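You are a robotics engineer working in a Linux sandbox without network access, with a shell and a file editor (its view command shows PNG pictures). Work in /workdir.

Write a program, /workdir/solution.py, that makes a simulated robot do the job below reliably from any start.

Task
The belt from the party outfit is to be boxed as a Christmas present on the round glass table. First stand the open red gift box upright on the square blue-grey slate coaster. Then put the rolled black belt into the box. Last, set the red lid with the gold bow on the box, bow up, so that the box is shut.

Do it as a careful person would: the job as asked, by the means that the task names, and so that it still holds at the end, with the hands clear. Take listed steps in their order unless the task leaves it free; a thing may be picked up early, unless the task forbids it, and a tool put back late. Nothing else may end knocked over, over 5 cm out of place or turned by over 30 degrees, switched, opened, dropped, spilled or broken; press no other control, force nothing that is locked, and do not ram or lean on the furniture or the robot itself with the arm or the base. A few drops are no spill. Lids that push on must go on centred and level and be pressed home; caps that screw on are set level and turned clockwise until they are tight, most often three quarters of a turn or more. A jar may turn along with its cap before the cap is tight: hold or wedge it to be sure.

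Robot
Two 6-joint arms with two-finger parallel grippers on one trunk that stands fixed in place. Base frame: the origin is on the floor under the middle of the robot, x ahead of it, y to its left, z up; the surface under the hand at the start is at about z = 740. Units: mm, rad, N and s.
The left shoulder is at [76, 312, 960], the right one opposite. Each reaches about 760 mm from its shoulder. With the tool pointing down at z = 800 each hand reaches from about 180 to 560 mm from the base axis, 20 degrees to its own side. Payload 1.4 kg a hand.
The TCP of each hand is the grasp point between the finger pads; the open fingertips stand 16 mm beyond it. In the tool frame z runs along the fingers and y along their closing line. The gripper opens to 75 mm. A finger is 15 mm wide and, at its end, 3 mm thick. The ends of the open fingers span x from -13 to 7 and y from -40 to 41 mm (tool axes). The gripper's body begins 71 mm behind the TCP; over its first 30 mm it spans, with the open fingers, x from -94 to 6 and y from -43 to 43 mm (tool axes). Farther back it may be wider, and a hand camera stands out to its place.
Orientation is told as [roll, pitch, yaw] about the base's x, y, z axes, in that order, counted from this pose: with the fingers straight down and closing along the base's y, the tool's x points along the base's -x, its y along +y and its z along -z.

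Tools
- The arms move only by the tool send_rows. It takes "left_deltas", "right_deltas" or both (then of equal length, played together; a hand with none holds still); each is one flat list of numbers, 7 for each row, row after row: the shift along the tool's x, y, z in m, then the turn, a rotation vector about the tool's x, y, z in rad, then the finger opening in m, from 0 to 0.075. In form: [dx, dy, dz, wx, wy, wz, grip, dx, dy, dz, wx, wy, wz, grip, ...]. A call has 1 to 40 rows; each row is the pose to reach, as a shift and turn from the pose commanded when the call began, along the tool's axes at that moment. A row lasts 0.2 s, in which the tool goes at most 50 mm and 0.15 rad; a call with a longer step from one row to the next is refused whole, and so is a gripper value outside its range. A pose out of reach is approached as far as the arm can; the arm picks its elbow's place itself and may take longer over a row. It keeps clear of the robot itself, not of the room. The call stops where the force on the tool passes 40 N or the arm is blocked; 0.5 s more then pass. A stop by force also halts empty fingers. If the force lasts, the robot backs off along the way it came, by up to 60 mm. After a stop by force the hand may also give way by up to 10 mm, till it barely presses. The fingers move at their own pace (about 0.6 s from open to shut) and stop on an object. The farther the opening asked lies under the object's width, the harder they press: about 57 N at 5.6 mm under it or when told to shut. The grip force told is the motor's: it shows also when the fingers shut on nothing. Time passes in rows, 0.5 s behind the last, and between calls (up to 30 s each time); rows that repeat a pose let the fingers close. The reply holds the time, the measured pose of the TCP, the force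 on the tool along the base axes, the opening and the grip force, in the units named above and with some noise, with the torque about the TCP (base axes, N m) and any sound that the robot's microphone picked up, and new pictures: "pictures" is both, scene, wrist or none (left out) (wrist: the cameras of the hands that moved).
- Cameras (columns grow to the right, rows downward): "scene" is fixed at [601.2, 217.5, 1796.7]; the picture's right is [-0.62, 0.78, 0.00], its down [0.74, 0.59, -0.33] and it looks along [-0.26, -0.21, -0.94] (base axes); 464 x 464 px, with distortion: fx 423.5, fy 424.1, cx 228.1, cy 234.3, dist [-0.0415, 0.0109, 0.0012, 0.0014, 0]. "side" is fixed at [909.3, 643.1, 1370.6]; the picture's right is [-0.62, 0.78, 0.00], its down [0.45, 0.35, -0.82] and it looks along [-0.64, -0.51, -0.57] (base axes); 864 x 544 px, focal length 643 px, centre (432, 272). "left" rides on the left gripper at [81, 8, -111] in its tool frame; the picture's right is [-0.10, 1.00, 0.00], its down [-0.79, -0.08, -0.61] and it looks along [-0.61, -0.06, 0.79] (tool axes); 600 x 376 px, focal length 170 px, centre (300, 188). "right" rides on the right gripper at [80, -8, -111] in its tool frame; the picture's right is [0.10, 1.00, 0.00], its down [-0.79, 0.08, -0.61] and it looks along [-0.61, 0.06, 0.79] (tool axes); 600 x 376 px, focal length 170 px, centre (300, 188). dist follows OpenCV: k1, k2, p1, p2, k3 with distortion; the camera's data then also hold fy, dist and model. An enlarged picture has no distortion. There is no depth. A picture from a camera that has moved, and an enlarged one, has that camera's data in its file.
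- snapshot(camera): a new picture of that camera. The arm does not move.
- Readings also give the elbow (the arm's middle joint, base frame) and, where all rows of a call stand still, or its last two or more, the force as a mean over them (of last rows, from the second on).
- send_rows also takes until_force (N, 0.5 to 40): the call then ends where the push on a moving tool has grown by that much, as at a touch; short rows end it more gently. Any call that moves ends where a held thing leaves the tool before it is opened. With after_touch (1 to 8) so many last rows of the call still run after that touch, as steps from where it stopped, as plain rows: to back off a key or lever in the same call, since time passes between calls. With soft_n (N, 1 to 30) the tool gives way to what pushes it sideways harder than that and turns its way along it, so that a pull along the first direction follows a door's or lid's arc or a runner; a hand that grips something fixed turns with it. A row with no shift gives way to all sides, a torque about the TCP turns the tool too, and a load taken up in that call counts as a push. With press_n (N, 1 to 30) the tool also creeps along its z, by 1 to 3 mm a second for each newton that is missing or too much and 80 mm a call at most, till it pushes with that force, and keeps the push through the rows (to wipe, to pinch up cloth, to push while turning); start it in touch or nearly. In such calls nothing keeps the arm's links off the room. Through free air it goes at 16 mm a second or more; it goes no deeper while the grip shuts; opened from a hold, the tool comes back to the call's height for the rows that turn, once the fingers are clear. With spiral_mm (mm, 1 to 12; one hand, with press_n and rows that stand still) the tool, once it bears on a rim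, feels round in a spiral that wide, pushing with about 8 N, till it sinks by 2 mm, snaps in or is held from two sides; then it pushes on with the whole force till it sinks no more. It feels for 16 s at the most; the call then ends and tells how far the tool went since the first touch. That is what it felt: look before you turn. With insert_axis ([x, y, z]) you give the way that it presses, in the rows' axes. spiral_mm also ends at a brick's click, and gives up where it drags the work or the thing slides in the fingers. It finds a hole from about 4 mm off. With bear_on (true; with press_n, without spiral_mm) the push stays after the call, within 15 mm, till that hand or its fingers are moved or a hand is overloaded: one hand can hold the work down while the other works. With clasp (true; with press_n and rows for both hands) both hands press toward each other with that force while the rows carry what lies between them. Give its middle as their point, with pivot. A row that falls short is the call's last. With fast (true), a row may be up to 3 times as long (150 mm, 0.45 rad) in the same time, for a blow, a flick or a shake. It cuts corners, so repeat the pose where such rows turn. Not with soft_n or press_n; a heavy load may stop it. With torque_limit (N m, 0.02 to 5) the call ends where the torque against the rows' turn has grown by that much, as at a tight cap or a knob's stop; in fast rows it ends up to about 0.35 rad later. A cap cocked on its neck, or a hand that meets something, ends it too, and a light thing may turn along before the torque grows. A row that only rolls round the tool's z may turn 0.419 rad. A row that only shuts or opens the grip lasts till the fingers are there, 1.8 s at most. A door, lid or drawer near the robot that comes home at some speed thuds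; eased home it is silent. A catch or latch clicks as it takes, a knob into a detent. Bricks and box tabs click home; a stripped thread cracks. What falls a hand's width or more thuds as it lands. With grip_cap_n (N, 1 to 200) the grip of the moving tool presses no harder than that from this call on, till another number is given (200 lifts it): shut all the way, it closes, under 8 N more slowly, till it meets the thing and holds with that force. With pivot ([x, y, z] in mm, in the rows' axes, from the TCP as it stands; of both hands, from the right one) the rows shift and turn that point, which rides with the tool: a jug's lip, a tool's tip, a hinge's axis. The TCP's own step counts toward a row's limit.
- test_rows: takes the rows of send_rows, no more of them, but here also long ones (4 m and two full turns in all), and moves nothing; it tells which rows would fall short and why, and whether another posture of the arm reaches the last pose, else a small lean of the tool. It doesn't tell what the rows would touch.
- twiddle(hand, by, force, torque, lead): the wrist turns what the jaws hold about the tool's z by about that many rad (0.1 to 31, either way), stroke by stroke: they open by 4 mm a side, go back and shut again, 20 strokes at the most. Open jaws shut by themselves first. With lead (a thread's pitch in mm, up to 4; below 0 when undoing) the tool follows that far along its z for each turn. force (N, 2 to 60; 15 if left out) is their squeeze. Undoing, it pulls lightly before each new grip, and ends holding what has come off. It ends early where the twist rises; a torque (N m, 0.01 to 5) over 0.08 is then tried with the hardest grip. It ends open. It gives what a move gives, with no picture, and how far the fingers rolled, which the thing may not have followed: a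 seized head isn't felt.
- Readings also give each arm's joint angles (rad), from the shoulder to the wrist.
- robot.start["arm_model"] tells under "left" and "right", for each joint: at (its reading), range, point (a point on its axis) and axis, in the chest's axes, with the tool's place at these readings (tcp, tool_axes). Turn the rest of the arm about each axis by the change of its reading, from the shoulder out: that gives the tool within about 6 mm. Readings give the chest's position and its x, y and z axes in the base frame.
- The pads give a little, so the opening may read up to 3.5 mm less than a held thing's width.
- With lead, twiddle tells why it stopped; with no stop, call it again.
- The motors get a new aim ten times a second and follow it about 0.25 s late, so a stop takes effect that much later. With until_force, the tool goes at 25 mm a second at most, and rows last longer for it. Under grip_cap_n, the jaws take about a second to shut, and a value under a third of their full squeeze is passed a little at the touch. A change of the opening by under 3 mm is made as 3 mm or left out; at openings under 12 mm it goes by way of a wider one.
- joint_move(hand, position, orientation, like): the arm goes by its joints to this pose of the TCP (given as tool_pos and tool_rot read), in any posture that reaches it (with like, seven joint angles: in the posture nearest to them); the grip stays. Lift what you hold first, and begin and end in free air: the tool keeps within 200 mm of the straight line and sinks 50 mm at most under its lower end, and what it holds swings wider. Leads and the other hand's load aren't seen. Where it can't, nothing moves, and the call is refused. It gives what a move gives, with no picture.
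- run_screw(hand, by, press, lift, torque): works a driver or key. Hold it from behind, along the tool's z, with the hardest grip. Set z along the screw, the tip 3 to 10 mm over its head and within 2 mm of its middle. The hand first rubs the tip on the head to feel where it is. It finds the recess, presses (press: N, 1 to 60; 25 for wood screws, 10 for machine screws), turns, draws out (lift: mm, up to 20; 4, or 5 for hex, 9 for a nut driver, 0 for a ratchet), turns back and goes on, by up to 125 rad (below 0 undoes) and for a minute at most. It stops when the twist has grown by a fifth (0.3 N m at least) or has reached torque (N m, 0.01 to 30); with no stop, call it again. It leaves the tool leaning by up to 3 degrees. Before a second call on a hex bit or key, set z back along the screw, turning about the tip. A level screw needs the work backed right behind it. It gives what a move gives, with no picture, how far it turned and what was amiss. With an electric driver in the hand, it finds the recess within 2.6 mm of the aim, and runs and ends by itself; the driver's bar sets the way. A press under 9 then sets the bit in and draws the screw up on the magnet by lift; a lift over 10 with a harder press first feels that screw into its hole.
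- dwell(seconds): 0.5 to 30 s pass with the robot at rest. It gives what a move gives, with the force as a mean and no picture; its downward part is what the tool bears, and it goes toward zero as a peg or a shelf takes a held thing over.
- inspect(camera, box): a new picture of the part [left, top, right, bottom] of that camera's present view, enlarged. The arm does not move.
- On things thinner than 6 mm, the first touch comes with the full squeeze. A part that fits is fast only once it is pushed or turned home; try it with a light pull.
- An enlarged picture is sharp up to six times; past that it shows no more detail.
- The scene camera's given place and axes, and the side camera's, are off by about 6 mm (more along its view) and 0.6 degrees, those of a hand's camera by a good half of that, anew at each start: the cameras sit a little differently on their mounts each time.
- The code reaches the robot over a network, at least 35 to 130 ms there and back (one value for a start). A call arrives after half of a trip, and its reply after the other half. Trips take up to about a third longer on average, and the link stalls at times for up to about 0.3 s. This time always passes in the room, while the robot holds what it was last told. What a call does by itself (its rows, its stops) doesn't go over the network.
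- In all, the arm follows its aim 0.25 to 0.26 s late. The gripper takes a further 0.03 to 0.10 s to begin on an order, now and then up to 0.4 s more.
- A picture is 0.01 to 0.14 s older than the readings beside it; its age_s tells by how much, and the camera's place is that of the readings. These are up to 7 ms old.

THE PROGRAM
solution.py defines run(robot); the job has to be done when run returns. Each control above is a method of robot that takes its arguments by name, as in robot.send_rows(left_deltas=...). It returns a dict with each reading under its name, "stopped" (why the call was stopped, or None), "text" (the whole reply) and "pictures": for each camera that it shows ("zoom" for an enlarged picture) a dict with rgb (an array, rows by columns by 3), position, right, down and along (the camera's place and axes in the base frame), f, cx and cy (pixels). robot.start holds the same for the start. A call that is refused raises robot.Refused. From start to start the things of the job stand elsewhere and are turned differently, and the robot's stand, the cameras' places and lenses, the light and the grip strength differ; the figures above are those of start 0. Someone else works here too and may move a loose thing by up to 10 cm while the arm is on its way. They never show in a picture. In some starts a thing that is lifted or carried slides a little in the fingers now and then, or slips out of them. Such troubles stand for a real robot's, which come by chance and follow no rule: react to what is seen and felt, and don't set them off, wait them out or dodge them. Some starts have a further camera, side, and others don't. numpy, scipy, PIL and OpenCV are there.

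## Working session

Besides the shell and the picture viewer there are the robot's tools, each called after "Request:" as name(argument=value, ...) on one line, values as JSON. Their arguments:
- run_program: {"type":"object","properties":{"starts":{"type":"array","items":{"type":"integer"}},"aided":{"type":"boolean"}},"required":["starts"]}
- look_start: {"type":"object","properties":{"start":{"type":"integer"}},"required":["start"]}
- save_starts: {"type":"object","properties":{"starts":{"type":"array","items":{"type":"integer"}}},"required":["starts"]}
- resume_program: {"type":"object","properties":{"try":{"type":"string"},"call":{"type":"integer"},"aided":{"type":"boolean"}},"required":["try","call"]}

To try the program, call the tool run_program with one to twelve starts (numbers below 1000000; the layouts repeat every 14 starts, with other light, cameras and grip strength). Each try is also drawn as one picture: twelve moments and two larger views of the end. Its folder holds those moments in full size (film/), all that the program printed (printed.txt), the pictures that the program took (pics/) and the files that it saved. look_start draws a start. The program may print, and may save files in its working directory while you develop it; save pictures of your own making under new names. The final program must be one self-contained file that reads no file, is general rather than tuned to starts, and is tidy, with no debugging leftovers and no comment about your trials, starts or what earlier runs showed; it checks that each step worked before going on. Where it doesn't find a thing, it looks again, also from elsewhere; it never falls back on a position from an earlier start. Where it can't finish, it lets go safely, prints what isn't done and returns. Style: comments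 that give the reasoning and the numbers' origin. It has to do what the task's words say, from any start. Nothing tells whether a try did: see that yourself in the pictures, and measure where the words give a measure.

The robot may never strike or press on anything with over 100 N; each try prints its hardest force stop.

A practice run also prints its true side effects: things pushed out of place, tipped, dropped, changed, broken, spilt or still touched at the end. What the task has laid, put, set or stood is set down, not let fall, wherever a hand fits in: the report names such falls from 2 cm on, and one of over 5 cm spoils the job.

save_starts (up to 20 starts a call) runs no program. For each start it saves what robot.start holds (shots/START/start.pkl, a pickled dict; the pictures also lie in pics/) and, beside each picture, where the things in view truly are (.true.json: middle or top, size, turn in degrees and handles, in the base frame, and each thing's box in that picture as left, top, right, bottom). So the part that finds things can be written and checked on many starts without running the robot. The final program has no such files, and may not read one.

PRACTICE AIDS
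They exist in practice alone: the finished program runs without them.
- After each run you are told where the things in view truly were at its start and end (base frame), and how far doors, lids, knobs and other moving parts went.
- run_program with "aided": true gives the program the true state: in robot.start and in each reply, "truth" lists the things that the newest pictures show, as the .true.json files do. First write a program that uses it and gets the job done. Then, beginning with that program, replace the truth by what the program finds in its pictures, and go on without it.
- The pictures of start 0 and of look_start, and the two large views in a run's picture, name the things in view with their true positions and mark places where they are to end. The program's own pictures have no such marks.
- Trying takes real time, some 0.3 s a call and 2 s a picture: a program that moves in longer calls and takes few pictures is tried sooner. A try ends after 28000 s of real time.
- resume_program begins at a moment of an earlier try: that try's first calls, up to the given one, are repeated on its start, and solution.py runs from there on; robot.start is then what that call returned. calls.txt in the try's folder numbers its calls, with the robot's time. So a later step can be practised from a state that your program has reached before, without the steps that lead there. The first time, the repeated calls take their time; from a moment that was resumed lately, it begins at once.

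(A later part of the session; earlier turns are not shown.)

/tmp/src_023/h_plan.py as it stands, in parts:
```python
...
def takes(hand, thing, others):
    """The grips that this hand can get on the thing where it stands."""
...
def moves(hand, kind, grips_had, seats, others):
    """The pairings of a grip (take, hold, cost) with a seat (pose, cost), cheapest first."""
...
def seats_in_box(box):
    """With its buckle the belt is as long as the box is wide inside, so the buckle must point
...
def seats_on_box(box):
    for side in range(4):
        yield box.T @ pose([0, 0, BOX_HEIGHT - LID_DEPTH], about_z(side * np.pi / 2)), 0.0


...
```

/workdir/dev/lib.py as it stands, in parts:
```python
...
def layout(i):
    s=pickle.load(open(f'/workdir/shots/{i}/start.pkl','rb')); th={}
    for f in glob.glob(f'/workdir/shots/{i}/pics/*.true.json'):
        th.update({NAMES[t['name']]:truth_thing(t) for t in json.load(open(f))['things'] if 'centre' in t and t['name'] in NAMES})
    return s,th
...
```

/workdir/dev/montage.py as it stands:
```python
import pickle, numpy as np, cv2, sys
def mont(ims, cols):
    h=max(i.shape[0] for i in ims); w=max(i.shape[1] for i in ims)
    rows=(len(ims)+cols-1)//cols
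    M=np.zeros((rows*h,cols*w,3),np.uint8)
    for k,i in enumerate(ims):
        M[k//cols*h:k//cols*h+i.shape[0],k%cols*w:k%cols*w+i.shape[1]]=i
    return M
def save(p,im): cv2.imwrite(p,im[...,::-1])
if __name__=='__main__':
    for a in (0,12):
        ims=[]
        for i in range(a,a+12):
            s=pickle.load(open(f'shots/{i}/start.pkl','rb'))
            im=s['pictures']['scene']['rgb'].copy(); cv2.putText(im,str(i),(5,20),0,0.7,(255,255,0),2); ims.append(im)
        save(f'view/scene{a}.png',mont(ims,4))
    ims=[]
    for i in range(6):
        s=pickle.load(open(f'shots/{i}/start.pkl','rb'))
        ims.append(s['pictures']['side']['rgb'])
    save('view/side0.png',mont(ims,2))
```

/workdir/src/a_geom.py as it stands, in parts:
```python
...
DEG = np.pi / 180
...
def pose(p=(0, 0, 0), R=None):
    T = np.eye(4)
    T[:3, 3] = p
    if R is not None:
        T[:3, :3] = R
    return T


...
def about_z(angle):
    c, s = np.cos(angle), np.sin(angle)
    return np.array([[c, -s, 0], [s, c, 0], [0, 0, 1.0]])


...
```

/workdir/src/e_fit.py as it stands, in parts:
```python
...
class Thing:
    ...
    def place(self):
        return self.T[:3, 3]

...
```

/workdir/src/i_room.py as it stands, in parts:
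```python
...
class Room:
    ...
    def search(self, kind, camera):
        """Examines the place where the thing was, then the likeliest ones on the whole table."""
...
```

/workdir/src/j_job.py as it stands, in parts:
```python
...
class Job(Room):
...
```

View /workdir/view/z.png

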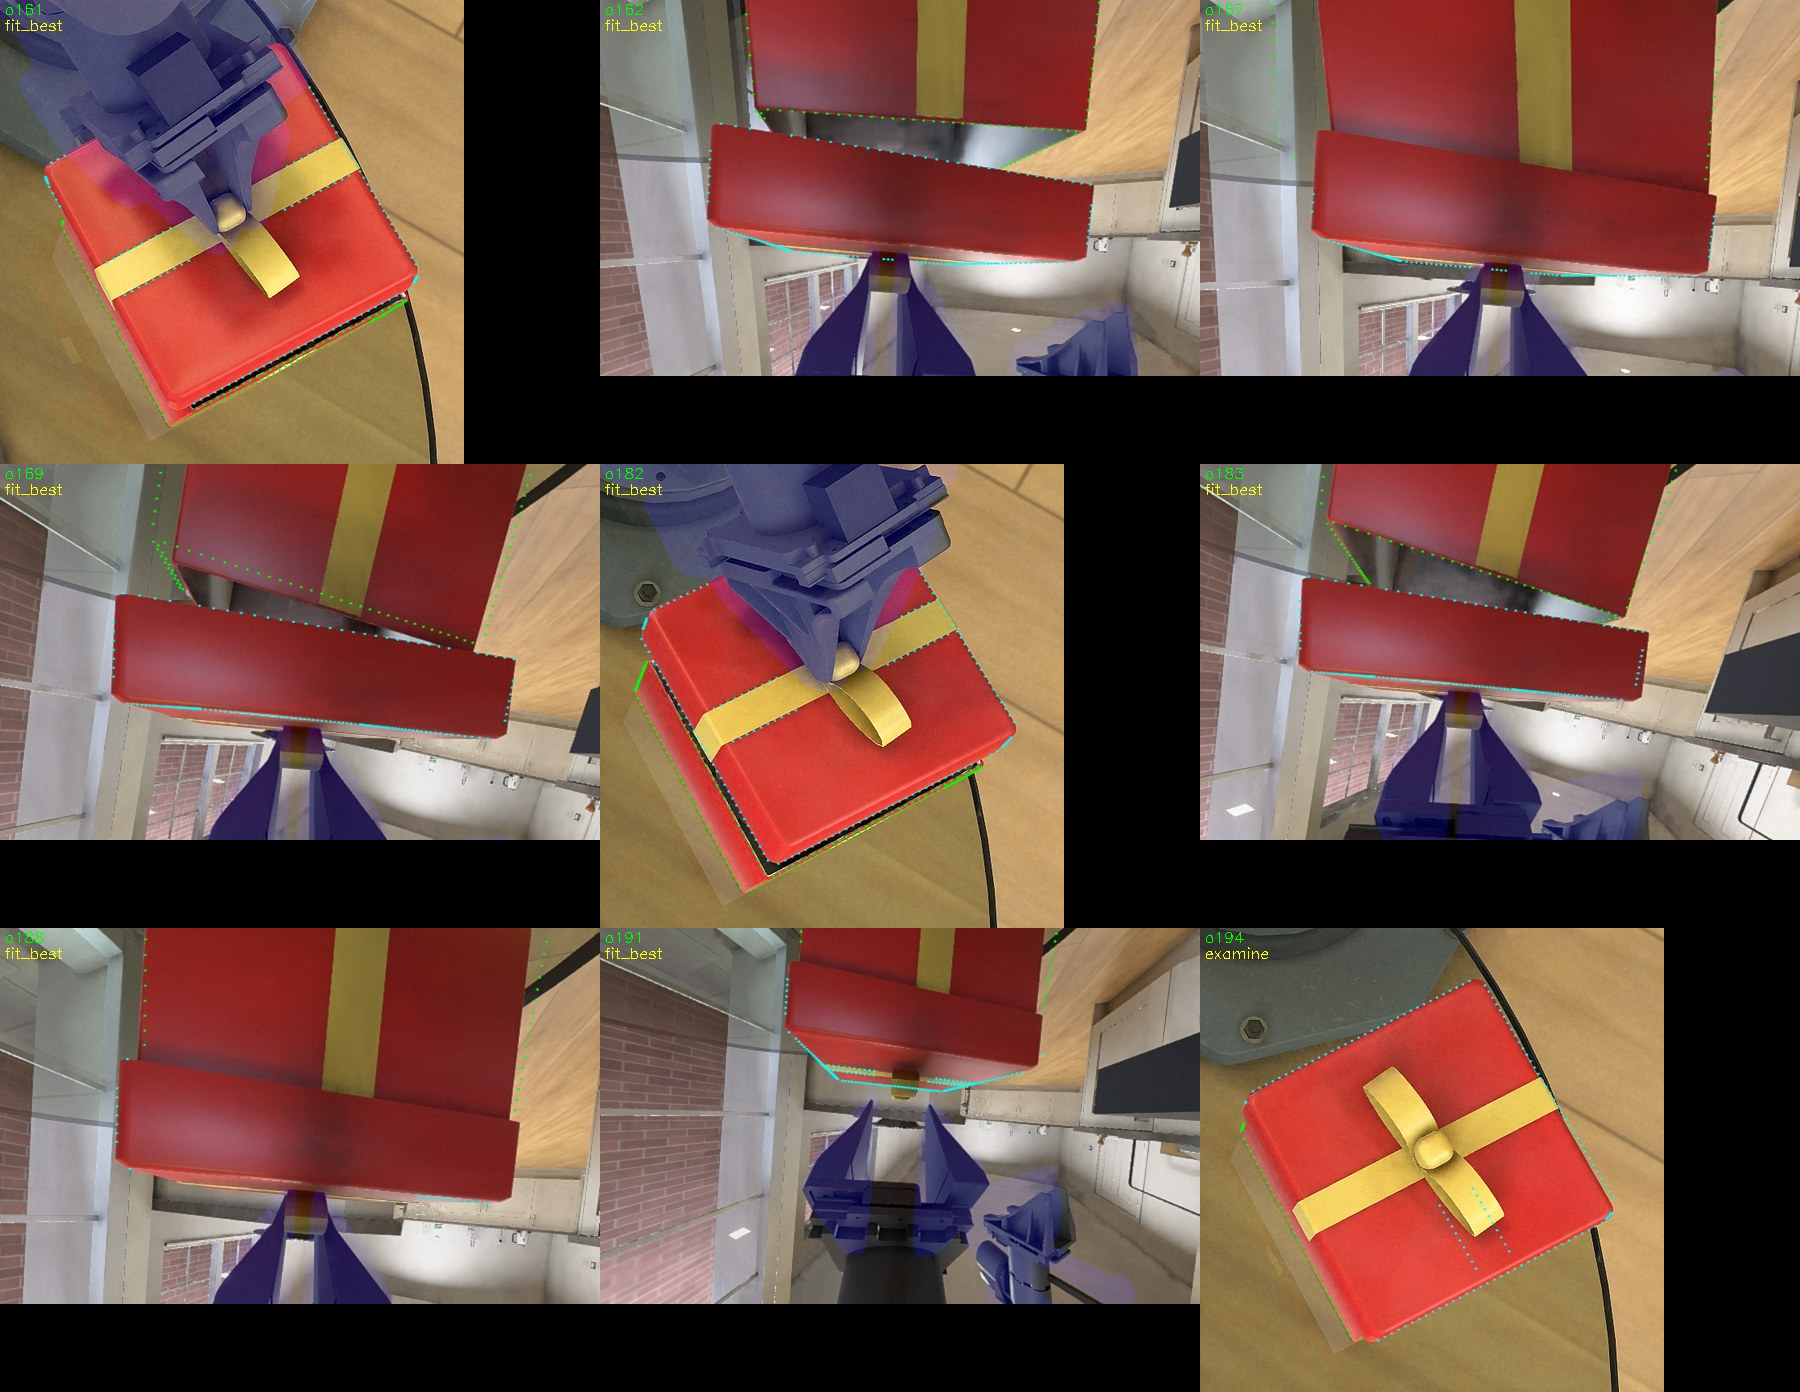

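```bash
cd /workdir && sed -n '/^213 /,$p' runs/025_start22/log.txt | head -42 | cut -c1-200; python3 - <<'E'
import glob,re
for f in sorted(glob.glob('runs/02[35]*/log.txt')):
    L=open(f).read().split('\n')
    for i,l in enumerate(L):
        if 'rel [' in l:
            g=[]
            for m in L[i+1:i+7]:
                if ' go ' in m: g.append(re.search(r'err (\[.*?\])',m).group(1))
                else: break
            if 'check_load' in m and len(g)>=3: print(f[5:16],re.search(r'rel (.*)',l).group(1),'|',' '.join(g),'|',re.search(r'foot \S+',m).group(0))
E
grep -B12 "did not get down" runs/025_start26/log.txt | cut -c1-200; grep -h " gone " runs/025*/log.txt
```

```text
213 go l err [ 7.6 -6.4 13.2] 3.2 F[-2.9  1.8  8.1]
Setback: the fingers did not get down beside the lid.
214 go l err [ 0.5  5.3 -3.1] 1.8 F[ 0.9 -0.7 -4.7]
215 go l err [-0.5 -0.1  0.1] 0.2 F[ 0.9  0.3 -2.7]
216 examine lid scene no [392.2 250.2 812.1] y148.2 t5.5 | lid:39of127 box:5of81
218 examine lid scene no [375.  252.5 740. ] y66.0 t0.0 | lid:23of59 box:13of171
219 examine lid scene no [412.5 237.5 740. ] y66.0 t0.0 | lid:21of83 box:6of148
220 examine lid scene no [370.  212.5 740. ] y168.0 t0.0 | lid:23of88 box:9of145
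221 examine lid scene no [450.  222.5 740. ] y72.0 t0.0 | lid:30of145 box:7of102
222 examine lid scene no [390. 290. 740.] y162.0 t0.0 | lid:4of64 box:8of145
223 examine lid scene no [337.5 270.  740. ] y66.0 t0.0 | lid:23of81 box:7of152
224 examine lid side no [392.2 250.2 812.1] y148.2 t5.5 | lid:40of114 box:0of80
226 examine lid side no [407.5 252.5 740. ] y168.0 t0.0 | lid:0of44 box:8of124
227 examine lid side [391.5 163.1 740.5] y65.2 t0.1 | lid:62of82 box:7of101
227 find lid [391.5 162.6 740. ] y65.2 t0.0 true [391.0, 247.0, 841.0] y-115.0 t0 foot 815.0
228 examine box scene no [390.7 251.6 744.1] y58.5 t0.5 | box:88of209 lid:0of58
230 examine box scene no [457.5 275.  740. ] y63.0 t0.0 | box:6of231 lid:0of38 coa:5of18
231 examine box scene no [322.5 135.  740. ] y78.0 t0.0 | box:12of230 lid:0of85 coa:4of19
232 examine box scene no [417.5 177.5 740. ] y63.0 t0.0 | box:17of161 lid:0of77 coa:7of54
233 examine box scene no [330. 220. 740.] y69.0 t0.0 | box:17of203 lid:0of43 coa:7of33
234 examine box scene no [360.  317.5 740. ] y72.0 t0.0 | box:14of263 lid:0of44 coa:5of26
235 examine box scene no [360. 120. 740.] y60.0 t0.0 | box:4of203 lid:0of86 coa:0of12
236 examine box side [389.8 241.8 747.9] y64.8 t0.4 | box:90of110 lid:63of68
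236 find box [389.4 238.9 744. ] y64.7 t0.0 true [391.0, 246.0, 793.0] y-25.0 t0 foot 744.0
236 choose lid right c2.0 pitch 50 m1.06/0.55 skew 0 seat [389.4 238.9 815.1] y64.7 t0.0
237 go r err [ 3.4 -2.3 -2.4] 0.5 F[-0.2 -0.7  2.3]
239 sight SETBACK the lid is not where it was | lid:0of124/0of124 box:61of136/4of28
Setback: the lid is not where it was.
240 go r err [ -0.3  -0.7 -11.5] 0.9 F[ 0.7 -0.8 -2.5]
241 go r err [3.7 0.8 3.7] 1.5 F[ 3.5 -0.3  1.4]
242 examine lid scene no [391.5 162.6 740. ] y65.2 t0.0 | lid:0of119 box:10of94
244 examine lid scene [378.  257.2 741.2] y65.4 t0.1 | lid:43of50 box:22of146
244 find lid [378.7 256.8 744. ] y65.4 t0.0 true [391.0, 247.0, 841.0] y-115.0 t0 foot 815.0
245 examine box scene no [389.4 238.9 744. ] y64.7 t0.0 | box:76of147 lid:69of76
247 examine box scene no [337.5 132.5 740. ] y60.0 t0.0 | box:32of265 lid:10of36
248 examine box scene no [330.  217.5 740. ] y72.0 t0.0 | box:0of196 lid:30of83
249 examine box scene no [455. 275. 740.] y63.0 t0.0 | box:1of219 lid:28of87
250 examine box scene no [417.5 177.5 740. ] y63.0 t0.0 | box:2of208 lid:33of78
251 examine box scene no [360.  317.5 740. ] y72.0 t0.0 | box:0of198 lid:26of77
252 examine box scene no [292.5 147.5 740. ] y75.0 t0.0 | box:20of276 lid:20of55
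253 examine box side no [389.4 238.9 744. ] y64.7 t0.0 | box:60of198 lid:0of90
255 examine box side no [387.5 240.  740. ] y66.0 t0.0 | box:73of199 lid:0of98
023_start10 [  6.7   8.  123.9] y0.3 t9.2 | [-2.1 -2.  -2.8] [-0.2  1.6 -4.5] [-1.8  1.   1.3] [-1.3 -0.6  1.1] | foot 815.0
023_start11 [  6.7   5.2 121.8] y0.3 t9.7 | [-1.8 -0.3 -0.5] [ 0.  -2.4 -0.3] [-0.5 -1.8  5.7] [-0.7  4.   2.2] | foot 814.0
023_start12 [ -5.6  -5.2 122.6] y90.2 t9.2 | [-2.8  0.3 -2.3] [ 0.3 -0.4  0.1] [-1.  -1.1  1.3] [-0.5 -0.6  2. ] | foot 815.0
023_start13 [ -5.8   7.8 122.9] y-0.0 t9.0 | [-2.1 -1.  -0.4] [-1.  -0.8 -3.9] [-2.6  0.2 -0.8] [ 0.2 -0.5  0.3] | foot 815.0
023_start14 [ -6.3   5.8 122.2] y-0.2 t8.9 | [-0.6 -1.4  0.4] [-1.8 -1.3 -1.6] [-2.2 -0.7 -1.6] [ 1.1 -0.1  2.6] | foot 815.0
023_start15 [  5.8   6.1 122.3] y179.9 t9.1 | [-1.1 -1.8 -0.1] [-1.1  1.5 -2.4] [-2.3  0.8  0.9] [-1.8  1.7  2.2] | foot 815.0
023_start16 [  6.7   8.5 124.9] y0.2 t8.9 | [-1.3 -1.8 -1.3] [-0.4  1.8 -3.1] [-1.5  0.9  0.1] [-1.6  0.9  3.7] | foot 815.0
023_start3/ [ -7.8   5.5 123.1] y-89.8 t9.3 | [-1.4 -0.4 -2. ] [-0.3  0.9 -1.1] [-1.6  1.8 -0.2] [ 0.3 -0.1  2.2] | foot 815.0
023_start5/ [ -7.4   5.7 122.7] y-0.0 t9.1 | [-1.1  0.8  1.1] [-0.7  0.1 -1.1] [-0.9  0.8  7. ] [ 3.3 -0.8  1.5] | foot 815.0
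023_start7/ [ -6.8  -6.8 123.3] y-0.4 t9.0 | [-1.1 -0.2  1.1] [ 0.2  0.2 -1.3] [-0.7 -3.4 -2.2] [-0.8  1.1  5.7] | foot 815.0
023_start8/ [ -6.3   5.4 123.2] y-0.2 t9.2 | [-3.3 -0.3 -4. ] [-2.7 -0.1 -4.3] [-2.4  0.3 -4. ] [-0.3 -0.9  2.9] | foot 815.0
023_start9/ [ -8.2  -6.4 123.2] y-90.0 t9.0 | [ 0.9 -1.8 -0.2] [-3.  -0.7 -3. ] [-3.8 -0.1 -1.9] [-1.7  1.3  1.9] | foot 815.0
025_start17 [ -6.6  -5.1 123.6] y89.9 t9.2 | [-0.7  0.7 -1. ] [-2.4  1.1 -4.1] [-1.3  1.1 -0.5] [-1.3 -0.   0.9] | foot 815.0
025_start19 [  5.   -6.  122.6] y90.3 t8.8 | [-1.8 -1.7 -3.5] [ 0.1 -1.4 -1.4] [-0.5 -2.3 -0.7] [-1.2 -0.4  1.8] | foot 815.0
025_start20 [  5.7  -7.2 126.3] y90.2 t8.8 | [ 0.2 -0.4 -0.2] [-0.3 -1.6 -2.5] [-1.4 -1.7 -0.8] [ 0.5 -0.8  6.9] | foot 815.0
025_start21 [  5.7  -5.6 123.1] y0.0 t9.0 | [-0.9  0.6 -1.5] [ 0.9 -2.1 -0.1] [-0.1 -2.   0.6] [-0.4 -1.2  0.8] | foot 815.0
025_start22 [ -7.3  -7.5 121. ] y-0.2 t8.6 | [-1.2 -2.3 -5.2] [ 1.6 -4.3 -5.8] [ 2.9 -1.   8.1] [-1.8  8.1 22.8] | foot 832.0
025_start22 [ -7.6   2.8 118.7] y-0.2 t8.9 | [ 0.7 -1.5 -4.2] [ 1.1 -1.9 -5.8] [-0.8 -1.6 -7.5] [ 0.6 -1.  -1.2] | foot 815.0
025_start23 [  6.6  -6.3 123.5] y179.8 t9.0 | [-1.8  0.1 -0.9] [-0.1  0.3 -0.1] [-0.4 -1.1  0.4] [-0.6  0.   1.8] | foot 815.0
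025_start24 [  5.9   6.4 125.2] y-0.1 t7.6 | [0.9 0.4 2.4] [-0.7  0.4 -4.5] [-0.9  0.5  1.1] [-0.3 -0.7  3.9] | foot 815.0
025_start25 [ -6.7  -6.7 123.6] y89.6 t8.8 | [-1.2  1.  -1.4] [ 0.1 -1.   0.4] [-0.3 -0.8 -1.4] [ 0.4 -0.4  1.9] | foot 815.0
025_start26 [  5.4   7.4 123. ] y-90.0 t9.1 | [ 0.4 -1.1  1.1] [-2.2 -1.  -2.3] [-1.6 -2.1 -2.4] [-1.4 -0.7  3.2] | foot 815.0
025_start27 [  6.1  -6.9 123.1] y90.1 t8.7 | [-1.3 -1.5  0.9] [ 0.3 -2.7 -3.1] [ 0.2 -3.2  7.9] [1.4 1.4 1.5] | foot 815.0
025_start28 [ -7.4  -6.2 123.6] y-0.1 t8.7 | [-1.2 -1.5  0.5] [-1.2 -2.2 -2.7] [-0.7 -4.  -1.5] [ 0.3 -1.5  3.3] | foot 815.0
025_start29 [ -5.6  -6.1 124.5] y179.9 t9.2 | [-2.2 -0.5 -1.8] [-0.6 -3.1 -2.5] [-0.4 -3.4 -2. ] [ 1.3 -0.   5. ] | foot 815.0
 28 find coaster [392.1 128.9 740. ] y69.1 t0.0 true [386.0, 128.0, 742.0] y-21.0 t0 foot 740.0
 29 examine belt scene [ 325.  -234.3  739.1] y88.8 t0.3 | bel:256of271
 29 find belt [ 325.2 -234.2  740. ] y88.9 t0.0 true [321.0, -220.0, 759.0] y89.0 t1 foot 739.0
 29 choose box left c2.8 pitch 60 m0.34/0.46 skew 0 seat [392.1 128.9 744. ] y134.7 t0.0
 30 go l err [-1.   0.4  2.5] 0.3 F[-15.2   6.3  -0.3]
 32 sight l dE [ 6.6  1.9 -8.3] 2.7 E [ 6.6  1.9 -8.3] [-1.4  2.2  0.6] | lid:17of25/0of0 box:98of170/103of170 sp [1.8 3.  0.6 0.2 0.2 0.5]
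 32 choose box left c2.7 pitch 60 m0.47/0.42 skew 0 seat [392.1 128.9 744. ] y134.7 t0.0
 33 go l err [-2.2  1.3 -8.3] 1.0 F[-4.9  2.5 -1. ]
 35 sight l dE [ 0.6  0.7 -0.7] 0.6 E [ 7.3  2.6 -9.2] [-0.9  2.2  0.9] | lid:45of53/0of0 box:57of57/58of58 sp [1.  2.  0.6 0.2 0.6 0.2]
 36 go l err [-0.6  0.6 -0.4] 0.5 F[-0.5 -0.3  0.6]
 37 go l err [-0.7 -0.2 -1.1] 0.1 F[-11.1   4.3   0.2]
 38 go l err [ 0.6 -0.4  5.1] 0.3 F[ 0.3 -0.6  2.2]
Setback: the fingers did not get down beside the box.
 33 gone False | coa:79of89 box:40of49
 35 gone False | coa:97of98
 33 gone False | coa:98of98
 49 gone False | coa:48of48
 43 gone False | coa:27of27
 32 gone False | coa:96of98 box:0of12
 34 gone False | coa:42of51
 40 gone False | coa:98of98
 62 gone False | coa:76of80 box:8of31
 33 gone False | coa:92of98 box:5of5
 44 gone False | coa:95of98
 33 gone False | coa:88of92
```

```bash
cd /workdir && grep -n -B9 "held like this" runs/025_start27/log.txt | grep -v " go " | cut -c1-220; cat > dev/h5.py <<'E'
exec(open('/workdir/dev/lib.py').read())
from multiprocessing import Pool
cv2.setNumThreads(1)
class Rb: pass
def one(i):
    s,th=layout(i); r=Rb(); r.start=s; J=Job(r); J.things=th; c=th['coaster']; t0=time.time()
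    x,y,_=c.place-J.hands['right'].chain.base; out=f'{i:2d} d{np.hypot(x,y):.0f}'
    for kind in ('belt','lid'):
        had={h:takes(h,th[kind],[]) for h in J.hands.values()}; row=[]
        for yaw in np.arange(0,90,7.5)*DEG:
            box=Thing('box',pose([*c.place[:2],744],about_z(np.arctan2(y,x)+yaw)))
            seats=list(seats_in_box(box) if kind=='belt' else seats_on_box(box))
            m=next(heapq.merge(*[moves(h,kind,g,seats,[box]) for h,g in had.items()],key=lambda m:m.cost),None)
            row.append(f'{m.cost:4.1f}{m.hand.name[0]}' if m else '  -  ')
        out+=f'\n    {kind:4s}'+' '.join(row)
    return out+f' {time.time()-t0:.1f}s'
if __name__=='__main__':
  with Pool(2) as P:
    for o in P.imap(one,range(14)): print(o,flush=True)
E
OMP_NUM_THREADS=1 python3 dev/h5.py
```

```text
74- 62 grip r to 0.0 w35.4 z775.8
75- 63 check_load d [-3.4 -1.9  0.1] [-0.2 -0.2  0.9] w35.4 | bel:181of192 [ 410.5 -236.4  740.5] y85.4 t0.3 true [416.0, -225.0, 759.0] y83.0 t1 foot 739.0
78- 66 check_load d [ 0.  -0.1 -0.1] [-0.1  0.  -0. ] w35.4 | bel:178of192 [ 407.9 -236.9  765. ] y85.4 t0.4 true [413.0, -226.0, 782.0] y83.0 t0 foot 762.0
80- 68 check_load d [0.  0.1 0.1] [ 0.2 -0.1  1. ] w35.4 | bel:173of191 box:0of71 [455.8 116.3 853. ] y97.7 t1.2 true [460.0, 126.0, 865.0] y95.0 t2 foot 844.0
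81- 70 sight r dE [ 2.3 -3.5 -5.4] 0.8 E [-0.6 -0.9 -8.1] [0.5 1.4 0.4] | box:127of187/158of187 bel:121of150/154of173 sp [3.  3.  0.4 0.2 0.2 1.6]
82:Setback: held like this, the belt can't be put in its place.multiprocessing.pool.RemoteTraceback: 
"""
Traceback (most recent call last):
  File "/workdir/dev/h5.py", line 6, in one
    s,th=layout(i); r=Rb(); r.start=s; J=Job(r); J.things=th; c=th['coaster']; t0=time.time()
                                         ~~~^^^
  File "/workdir/src/j_job.py", line 12, in __init__
    self.troubles = (Setback, robot.Refused)
                              ^^^^^^^^^^^^^
AttributeError: 'Rb' object has no attribute 'Refused'
"""

The above exception was the direct cause of the following exception:

Traceback (most recent call last):
  File "/workdir/dev/h5.py", line 19, in <module>
    for o in P.imap(one,range(14)): print(o,flush=True)
             ~~~~~~^^^^^^^^^^^^^^^
AttributeError: 'Rb' object has no attribute 'Refused'
```

```bash
cd /workdir && wc -l src/*.py && cat src/a_geom.py src/b_arm.py src/c_hand.py
```

```text
  113 src/a_geom.py
   57 src/b_arm.py
  121 src/c_hand.py
   61 src/d_view.py
  362 src/e_fit.py
  140 src/f_find.py
   87 src/g_shape.py
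  184 src/h_plan.py
  208 src/i_room.py
  306 src/j_job.py
 1639 total
"""Boxes a belt as a present: the box onto the coaster, the belt into the box, the lid on top.

The arms are soft and their readings several millimetres and degrees off, so all fine work is
steered by eye. Models of the four things are fitted to the edges in the pictures: the fixed
camera tells where the things are, and a hand's own camera where that hand is against them.

The job runs as a loop. With the hands out of the way the table is looked over, and the first
step that isn't done is tried. If something goes wrong, the load is put back and the loop goes
round again; so each step is checked, and what has been moved or has slipped is found anew.
"""
import heapq
from collections import namedtuple
from contextlib import suppress
from itertools import chain, islice, product, repeat, takewhile

import cv2
import numpy as np
from scipy import ndimage
from scipy.spatial.transform import Rotation

DEG = np.pi / 180
UP = np.array([0.0, 0.0, 1.0])
DOWNWARD = np.diag([-1.0, 1.0, -1.0])   # tool axes at orientation [0, 0, 0]


class Setback(Exception):
    """A step did not work out; the text says what was seen or felt."""


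# ---------------------------------------------------------------- poses (4 x 4, mm)

def pose(p=(0, 0, 0), R=None):
    T = np.eye(4)
    T[:3, 3] = p
    if R is not None:
        T[:3, :3] = R
    return T


def turn(vector):
    return cv2.Rodrigues(np.asarray(vector, float))[0]


def turn_vector(R):
    return Rotation.from_matrix(R[:3, :3]).as_rotvec()


def about_z(angle):
    c, s = np.cos(angle), np.sin(angle)
    return np.array([[c, -s, 0], [s, c, 0], [0, 0, 1.0]])


def about_y(angle):
    c, s = np.cos(angle), np.sin(angle)
    return np.array([[c, 0, s], [0, 1.0, 0], [-s, 0, c]])


def about_x(angle):
    c, s = np.cos(angle), np.sin(angle)
    return np.array([[1.0, 0, 0], [0, c, -s], [0, s, c]])


def inv(T):
    return pose(-T[:3, :3].T @ T[:3, 3], T[:3, :3].T)


def apply(T, points):
    return np.asarray(points, float) @ T[:3, :3].T + T[:3, 3]


def shifted(T, shift):
    return T + np.einsum("...i,ij,k->...jk", np.asarray(shift, float), np.eye(3, 4), np.eye(4)[3])


def raised(T, dz):
    return shifted(T, np.multiply.outer(dz, UP))


def between(A, B, s):
    R = A[:3, :3] @ turn(s * turn_vector(A[:3, :3].T @ B[:3, :3]))
    return pose((1 - s) * A[:3, 3] + s * B[:3, 3], R)


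def gap(A, B):
    """Distance (mm) and angle (rad) between two poses."""
    cosine = (np.sum(A[:3, :3] * B[:3, :3]) - 1) / 2
    return np.linalg.norm(A[:3, 3] - B[:3, 3]), np.arccos(np.clip(cosine, -1, 1))


def offset(T, square):
    """How far a pose lies from the middle of a square thing, along the latter's sides."""
    return np.abs(apply(inv(square), T[:3, 3])[:2]).max()


def yaw_of(T):
    return np.arctan2(T[1, 0] - T[0, 1], T[0, 0] + T[1, 1])


def tilt_of(T):
    return np.arccos(np.clip(T[2, 2], -1, 1))


def wrap(angle, period=2 * np.pi):
    return (angle + period / 2) % period - period / 2


def unit(v):
    return v / (np.linalg.norm(v, axis=-1, keepdims=True) + 1e-12)


def tool_axes(heading, pitch=0.0, lean=0.0):
    """Fingers down, swung by `pitch` toward `heading` and by `lean` to the left of it."""
    return about_z(heading) @ about_x(lean) @ about_y(-pitch) @ DOWNWARD

# ---------------------------------------------------------------- the arms

# Link lengths of robot.start["arm_model"]. Joint angles are counted here alike for both
# arms: base turn, three pitches, wrist swing, roll.
SHOULDER_OUT, UPPER_ARM, WRIST_DROP = 20.0, 264.0, 74.0
FOREARM, FOREARM_RISE = np.hypot(245.0, 60.0), np.arctan2(60.0, 245.0)
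WRIST_IN_TOOL = np.array([-44.0, 0.0, -166.3])      # where the last two axes cross
MOTOR_OUT = 65.0                                    # from the scene camera's pictures


class Chain:
    """Forward and inverse kinematics of one arm."""

    def __init__(self, name, start):
        model = start["arm_model"][name]
        self.base = np.array(start["chest position"]) + [*model["point"][0][:2], 0.0]
        mirror = -1.0 if name == "left" else 1.0
        sign = np.array([mirror, 1, 1, 1, -mirror, -mirror])
        zero = np.array([0, 0, np.pi / 2, np.pi / 2, np.pi / 2, 0])
        ends = np.delete(np.array(model["range"]), 2, axis=0)       # the third joint is fixed
        self.low, self.high = np.sort((ends.T - zero) * sign, axis=0)

    def joints(self, q):
        """Places of shoulder, elbow, wrist pitch axis, wrist crossing and swing motor."""
        out = np.array([np.cos(q[0]), np.sin(q[0]), 0.0])
        fore, hand = FOREARM_RISE - q[1] - q[2], q[1] + q[2] + q[3]
        shoulder = self.base + SHOULDER_OUT * out
        elbow = shoulder + UPPER_ARM * (np.sin(q[1]) * out + np.cos(q[1]) * UP)
        wrist = elbow + FOREARM * (np.cos(fore) * out + np.sin(fore) * UP)
        crossing = wrist - WRIST_DROP * (np.sin(hand) * out + np.cos(hand) * UP)
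        return np.array([shoulder, elbow, wrist, crossing, crossing + MOTOR_OUT * (np.cos(hand) * out - np.sin(hand) * UP)])

    def forward(self, q):
        R = about_z(q[0]) @ about_y(q[1] + q[2] + q[3]) @ about_x(q[4]) @ about_z(q[5]) @ DOWNWARD
        return pose(self.joints(q)[3] - R @ WRIST_IN_TOOL, R)

    def inverse(self, T, bias=0.0):
        """Joint angles (elbow up, less `bias`) for one pose or many, and their margin: how far
        the nearest joint is from its end, in rad."""
        x, y, z = np.moveaxis(T[..., :3, :3] @ WRIST_IN_TOOL + T[..., :3, 3] - self.base, -1, 0)
        base_turn, radius = np.arctan2(y, x), np.hypot(x, y)
        M = T[..., :3, :3] @ DOWNWARD
        c, s = np.cos(base_turn)[..., None], np.sin(base_turn)[..., None]
        ahead, left = c * M[..., 0, :] + s * M[..., 1, :], c * M[..., 1, :] - s * M[..., 0, :]
        hand, swing = np.arctan2(ahead[..., 2], M[..., 2, 2]), -np.arcsin(np.clip(left[..., 2], -1, 1))
        out, up = radius - SHOULDER_OUT + WRIST_DROP * np.sin(hand), z + WRIST_DROP * np.cos(hand)
        cosine = (out ** 2 + up ** 2 - UPPER_ARM ** 2 - FOREARM ** 2) / (2 * UPPER_ARM * FOREARM)
        bend = np.arccos(np.clip(cosine, -1, 1))
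        shoulder = np.arctan2(out, up) - np.arctan2(FOREARM * np.sin(bend), UPPER_ARM + FOREARM * np.cos(bend))
        elbow = bend - np.pi / 2 + FOREARM_RISE
        roll = np.arctan2(left[..., 0], left[..., 1])
        q = np.stack([base_turn, shoulder, elbow, hand - shoulder - elbow, swing, roll], -1) - bias
        # Two more things count as ends: a nearly straight elbow, where the hand can't be
        # steered in and out, and a wrist that comes within 150 mm of the arm's own foot.
        stretch = np.where(cosine < 1, bend - 0.3, 0.7 - cosine)
        return q, np.min([(q - self.low).min(-1), (self.high - q).min(-1), stretch, (radius - 150) / 150], axis=0)

# How far each joint (rad) stays behind its command on account of friction; measured by
# driving the joints slowly to and fro. At the fingertips this adds up to about 8 mm.
JOINT_LAG = np.array([2.3, 11.5, 6.5, 3.5, 4.2, 3.7]) / 1000
# How the true pose differs from the read one: mostly by the wrist's joints (rad) being off,
# for the rest by a plain shift (mm). This split carries over best from posture to posture.
JOINT_ERROR, SHIFT_ERROR = np.array([0.01, 0.01, 0.015, 0.04, 0.04, 0.04]), 5.0


class Hand:
    """One arm with its gripper. Three poses of the TCP are kept: `aim` as commanded, `read`
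    as the motors tell, and T, the true one as the cameras last showed it to differ from that."""

    def __init__(self, robot, name):
        self.robot, self.name = robot, name
        self.side = 1.0 if name == "left" else -1.0
        self.chain = Chain(name, robot.start)
        self.shift, self.bias = np.zeros(3), np.zeros(6)
        self.note(robot.start)
        self.aim, self.opening = self.read.copy(), 75.0
        self.astray = False                     # after a stop, `aim` is only a guess
        self.load, self.hold = None, None       # the held thing and its pose in the tool frame

    def note(self, reply):
        get = lambda key: np.array(reply[f"{self.name}_{key}"], float)
        self.read = pose(get("tool_pos"), Rotation.from_euler("xyz", get("tool_rot")).as_matrix() @ DOWNWARD)
        self.force, self.width, self.angles = get("ft_force"), float(get("grip_width")), get("joint angles")

    def as_true(self, read):
        return shifted(self.chain.forward(self.chain.inverse(read)[0] + self.bias), self.shift)

    @property
    def T(self):
        return self.as_true(self.read)

    @T.setter
    def T(self, true):
        def change(T):
            return np.r_[T[:3, 3] - self.read[:3, 3], turn_vector(T @ inv(self.read))]

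        q = self.chain.inverse(self.read)[0]
        causes = np.column_stack([SHIFT_ERROR * np.eye(6, 3)] + [change(self.chain.forward(q + d)) for d in np.diag(JOINT_ERROR)])
        self.shift = SHIFT_ERROR * (np.linalg.pinv(causes) @ change(true))[:3]
        self.bias = self.chain.inverse(shifted(true, -self.shift))[0] - q

    def solve(self, T):
        """The joint readings at which the tool is truly at T, and their margin."""
        return self.chain.inverse(shifted(T, -self.shift), self.bias)

    def margin(self, T):
        return self.solve(T)[1]

    def holds(self):
        return self.load is not None and self.width > 0.4 * HELD[self.load.kind]

    def play(self, aims, **options):
        """Commands the poses, a row each."""
        for first in range(0, len(aims), 40):
            part, back = aims[first:first + 40], inv(self.aim)
            rows = [[*(back @ T)[:3, 3] / 1000, *turn_vector(back @ T), self.opening / 1000] for T in part]
            reply = self.robot.send_rows(**{f"{self.name}_deltas": np.ravel(rows).tolist()}, **options)
            self.note(reply)
            if self.load:
                self.load.T = self.T @ self.hold
            if reply["stopped"] or "out of reach" in reply["text"]:
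                # The robot has put its aim on the path, as far along as the tool got.
                path = [self.aim] + part
                steps = [between(a, b, s) for a, b in zip(path, path[1:]) for s in np.linspace(0, 1, 21)]
                self.aim, self.astray = min(steps, key=lambda T: np.dot(gap(T, self.read), [1, 100])), True
                raise Setback(f"the {self.name} arm was stopped ({reply['stopped'] or 'out of reach'})")
            self.aim = part[-1]

    def anchor(self):
        """Makes the aim known again, by commanding the present pose outright."""
        if self.astray:
            self.aim, self.astray = self.read, False
            angles = Rotation.from_matrix(self.aim[:3, :3] @ DOWNWARD).as_euler("xyz")
            self.note(self.robot.joint_move(hand=self.name, position=self.aim[:3, 3].tolist(),
                                            orientation=angles.tolist(), like=self.angles.tolist()))

    def follow(self, aims, step):
        """Runs along the commanded poses at up to `step` mm a row, easing in and out."""
        path = [self.aim] + list(aims)
        # A turn of 1 rad counts as 350 mm, which keeps the rows' turns within their limit.
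        way = np.cumsum([0] + [max(1e-6, *np.multiply(gap(a, b), [1, 350])) for a, b in zip(path, path[1:])])
        s = np.linspace(0, 1, 2 + int(1.5 * way[-1] / step))[1:]
        at = np.interp(way[-1] * (s - 0.5 * np.sin(2 * np.pi * s) / (2 * np.pi)), way, np.arange(len(path)))
        pieces = np.minimum(at.astype(int), len(path) - 2)
        self.play([between(path[k], path[k + 1], x - k) for k, x in zip(pieces, at)])

    def go(self, *targets, step=10.0):
        """Moves through true poses in straight lines. Each joint's command leads it by its
        friction lag, so the tool keeps to the lines within about 2 mm."""
        q = self.chain.inverse(self.read)[0]
        lead = self.chain.inverse(self.aim)[0] - q
        aims, last = [], self.T
        for target in targets:
            count = 1 + int(max(np.multiply(gap(last, target), [1, 350])) / 15)
            for s in np.arange(1, count + 1) / count:
                q_next, margin = self.solve(between(last, target, s))
                if margin < -0.15:
                    raise Setback(f"the {self.name} arm does not reach that far")
                # A joint that turns back first has to cross its dead band; one that hardly
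                # has to move is left as it is.
                way, need = np.sign(q_next - q), np.clip(np.abs(q_next - q) / 0.001 - 0.3, 0, 1)
                lead += need * (way * np.clip(way * lead, 0.7 * JOINT_LAG, 2 * JOINT_LAG) - lead)
                q = q_next
                aims.append(self.chain.forward(q + lead))
            last = target
        self.follow(aims, step)

    def settle(self, target, within=1.5, step=10.0):
        """Goes to a pose and corrects until the readings agree with it."""
        for _ in range(4):
            self.go(target, step=step)
            if np.dot(gap(self.T, target), [1, 70]) < within:
                break

    def grip(self, opening, **options):
        self.opening = opening
        self.play([self.aim], **options)
```

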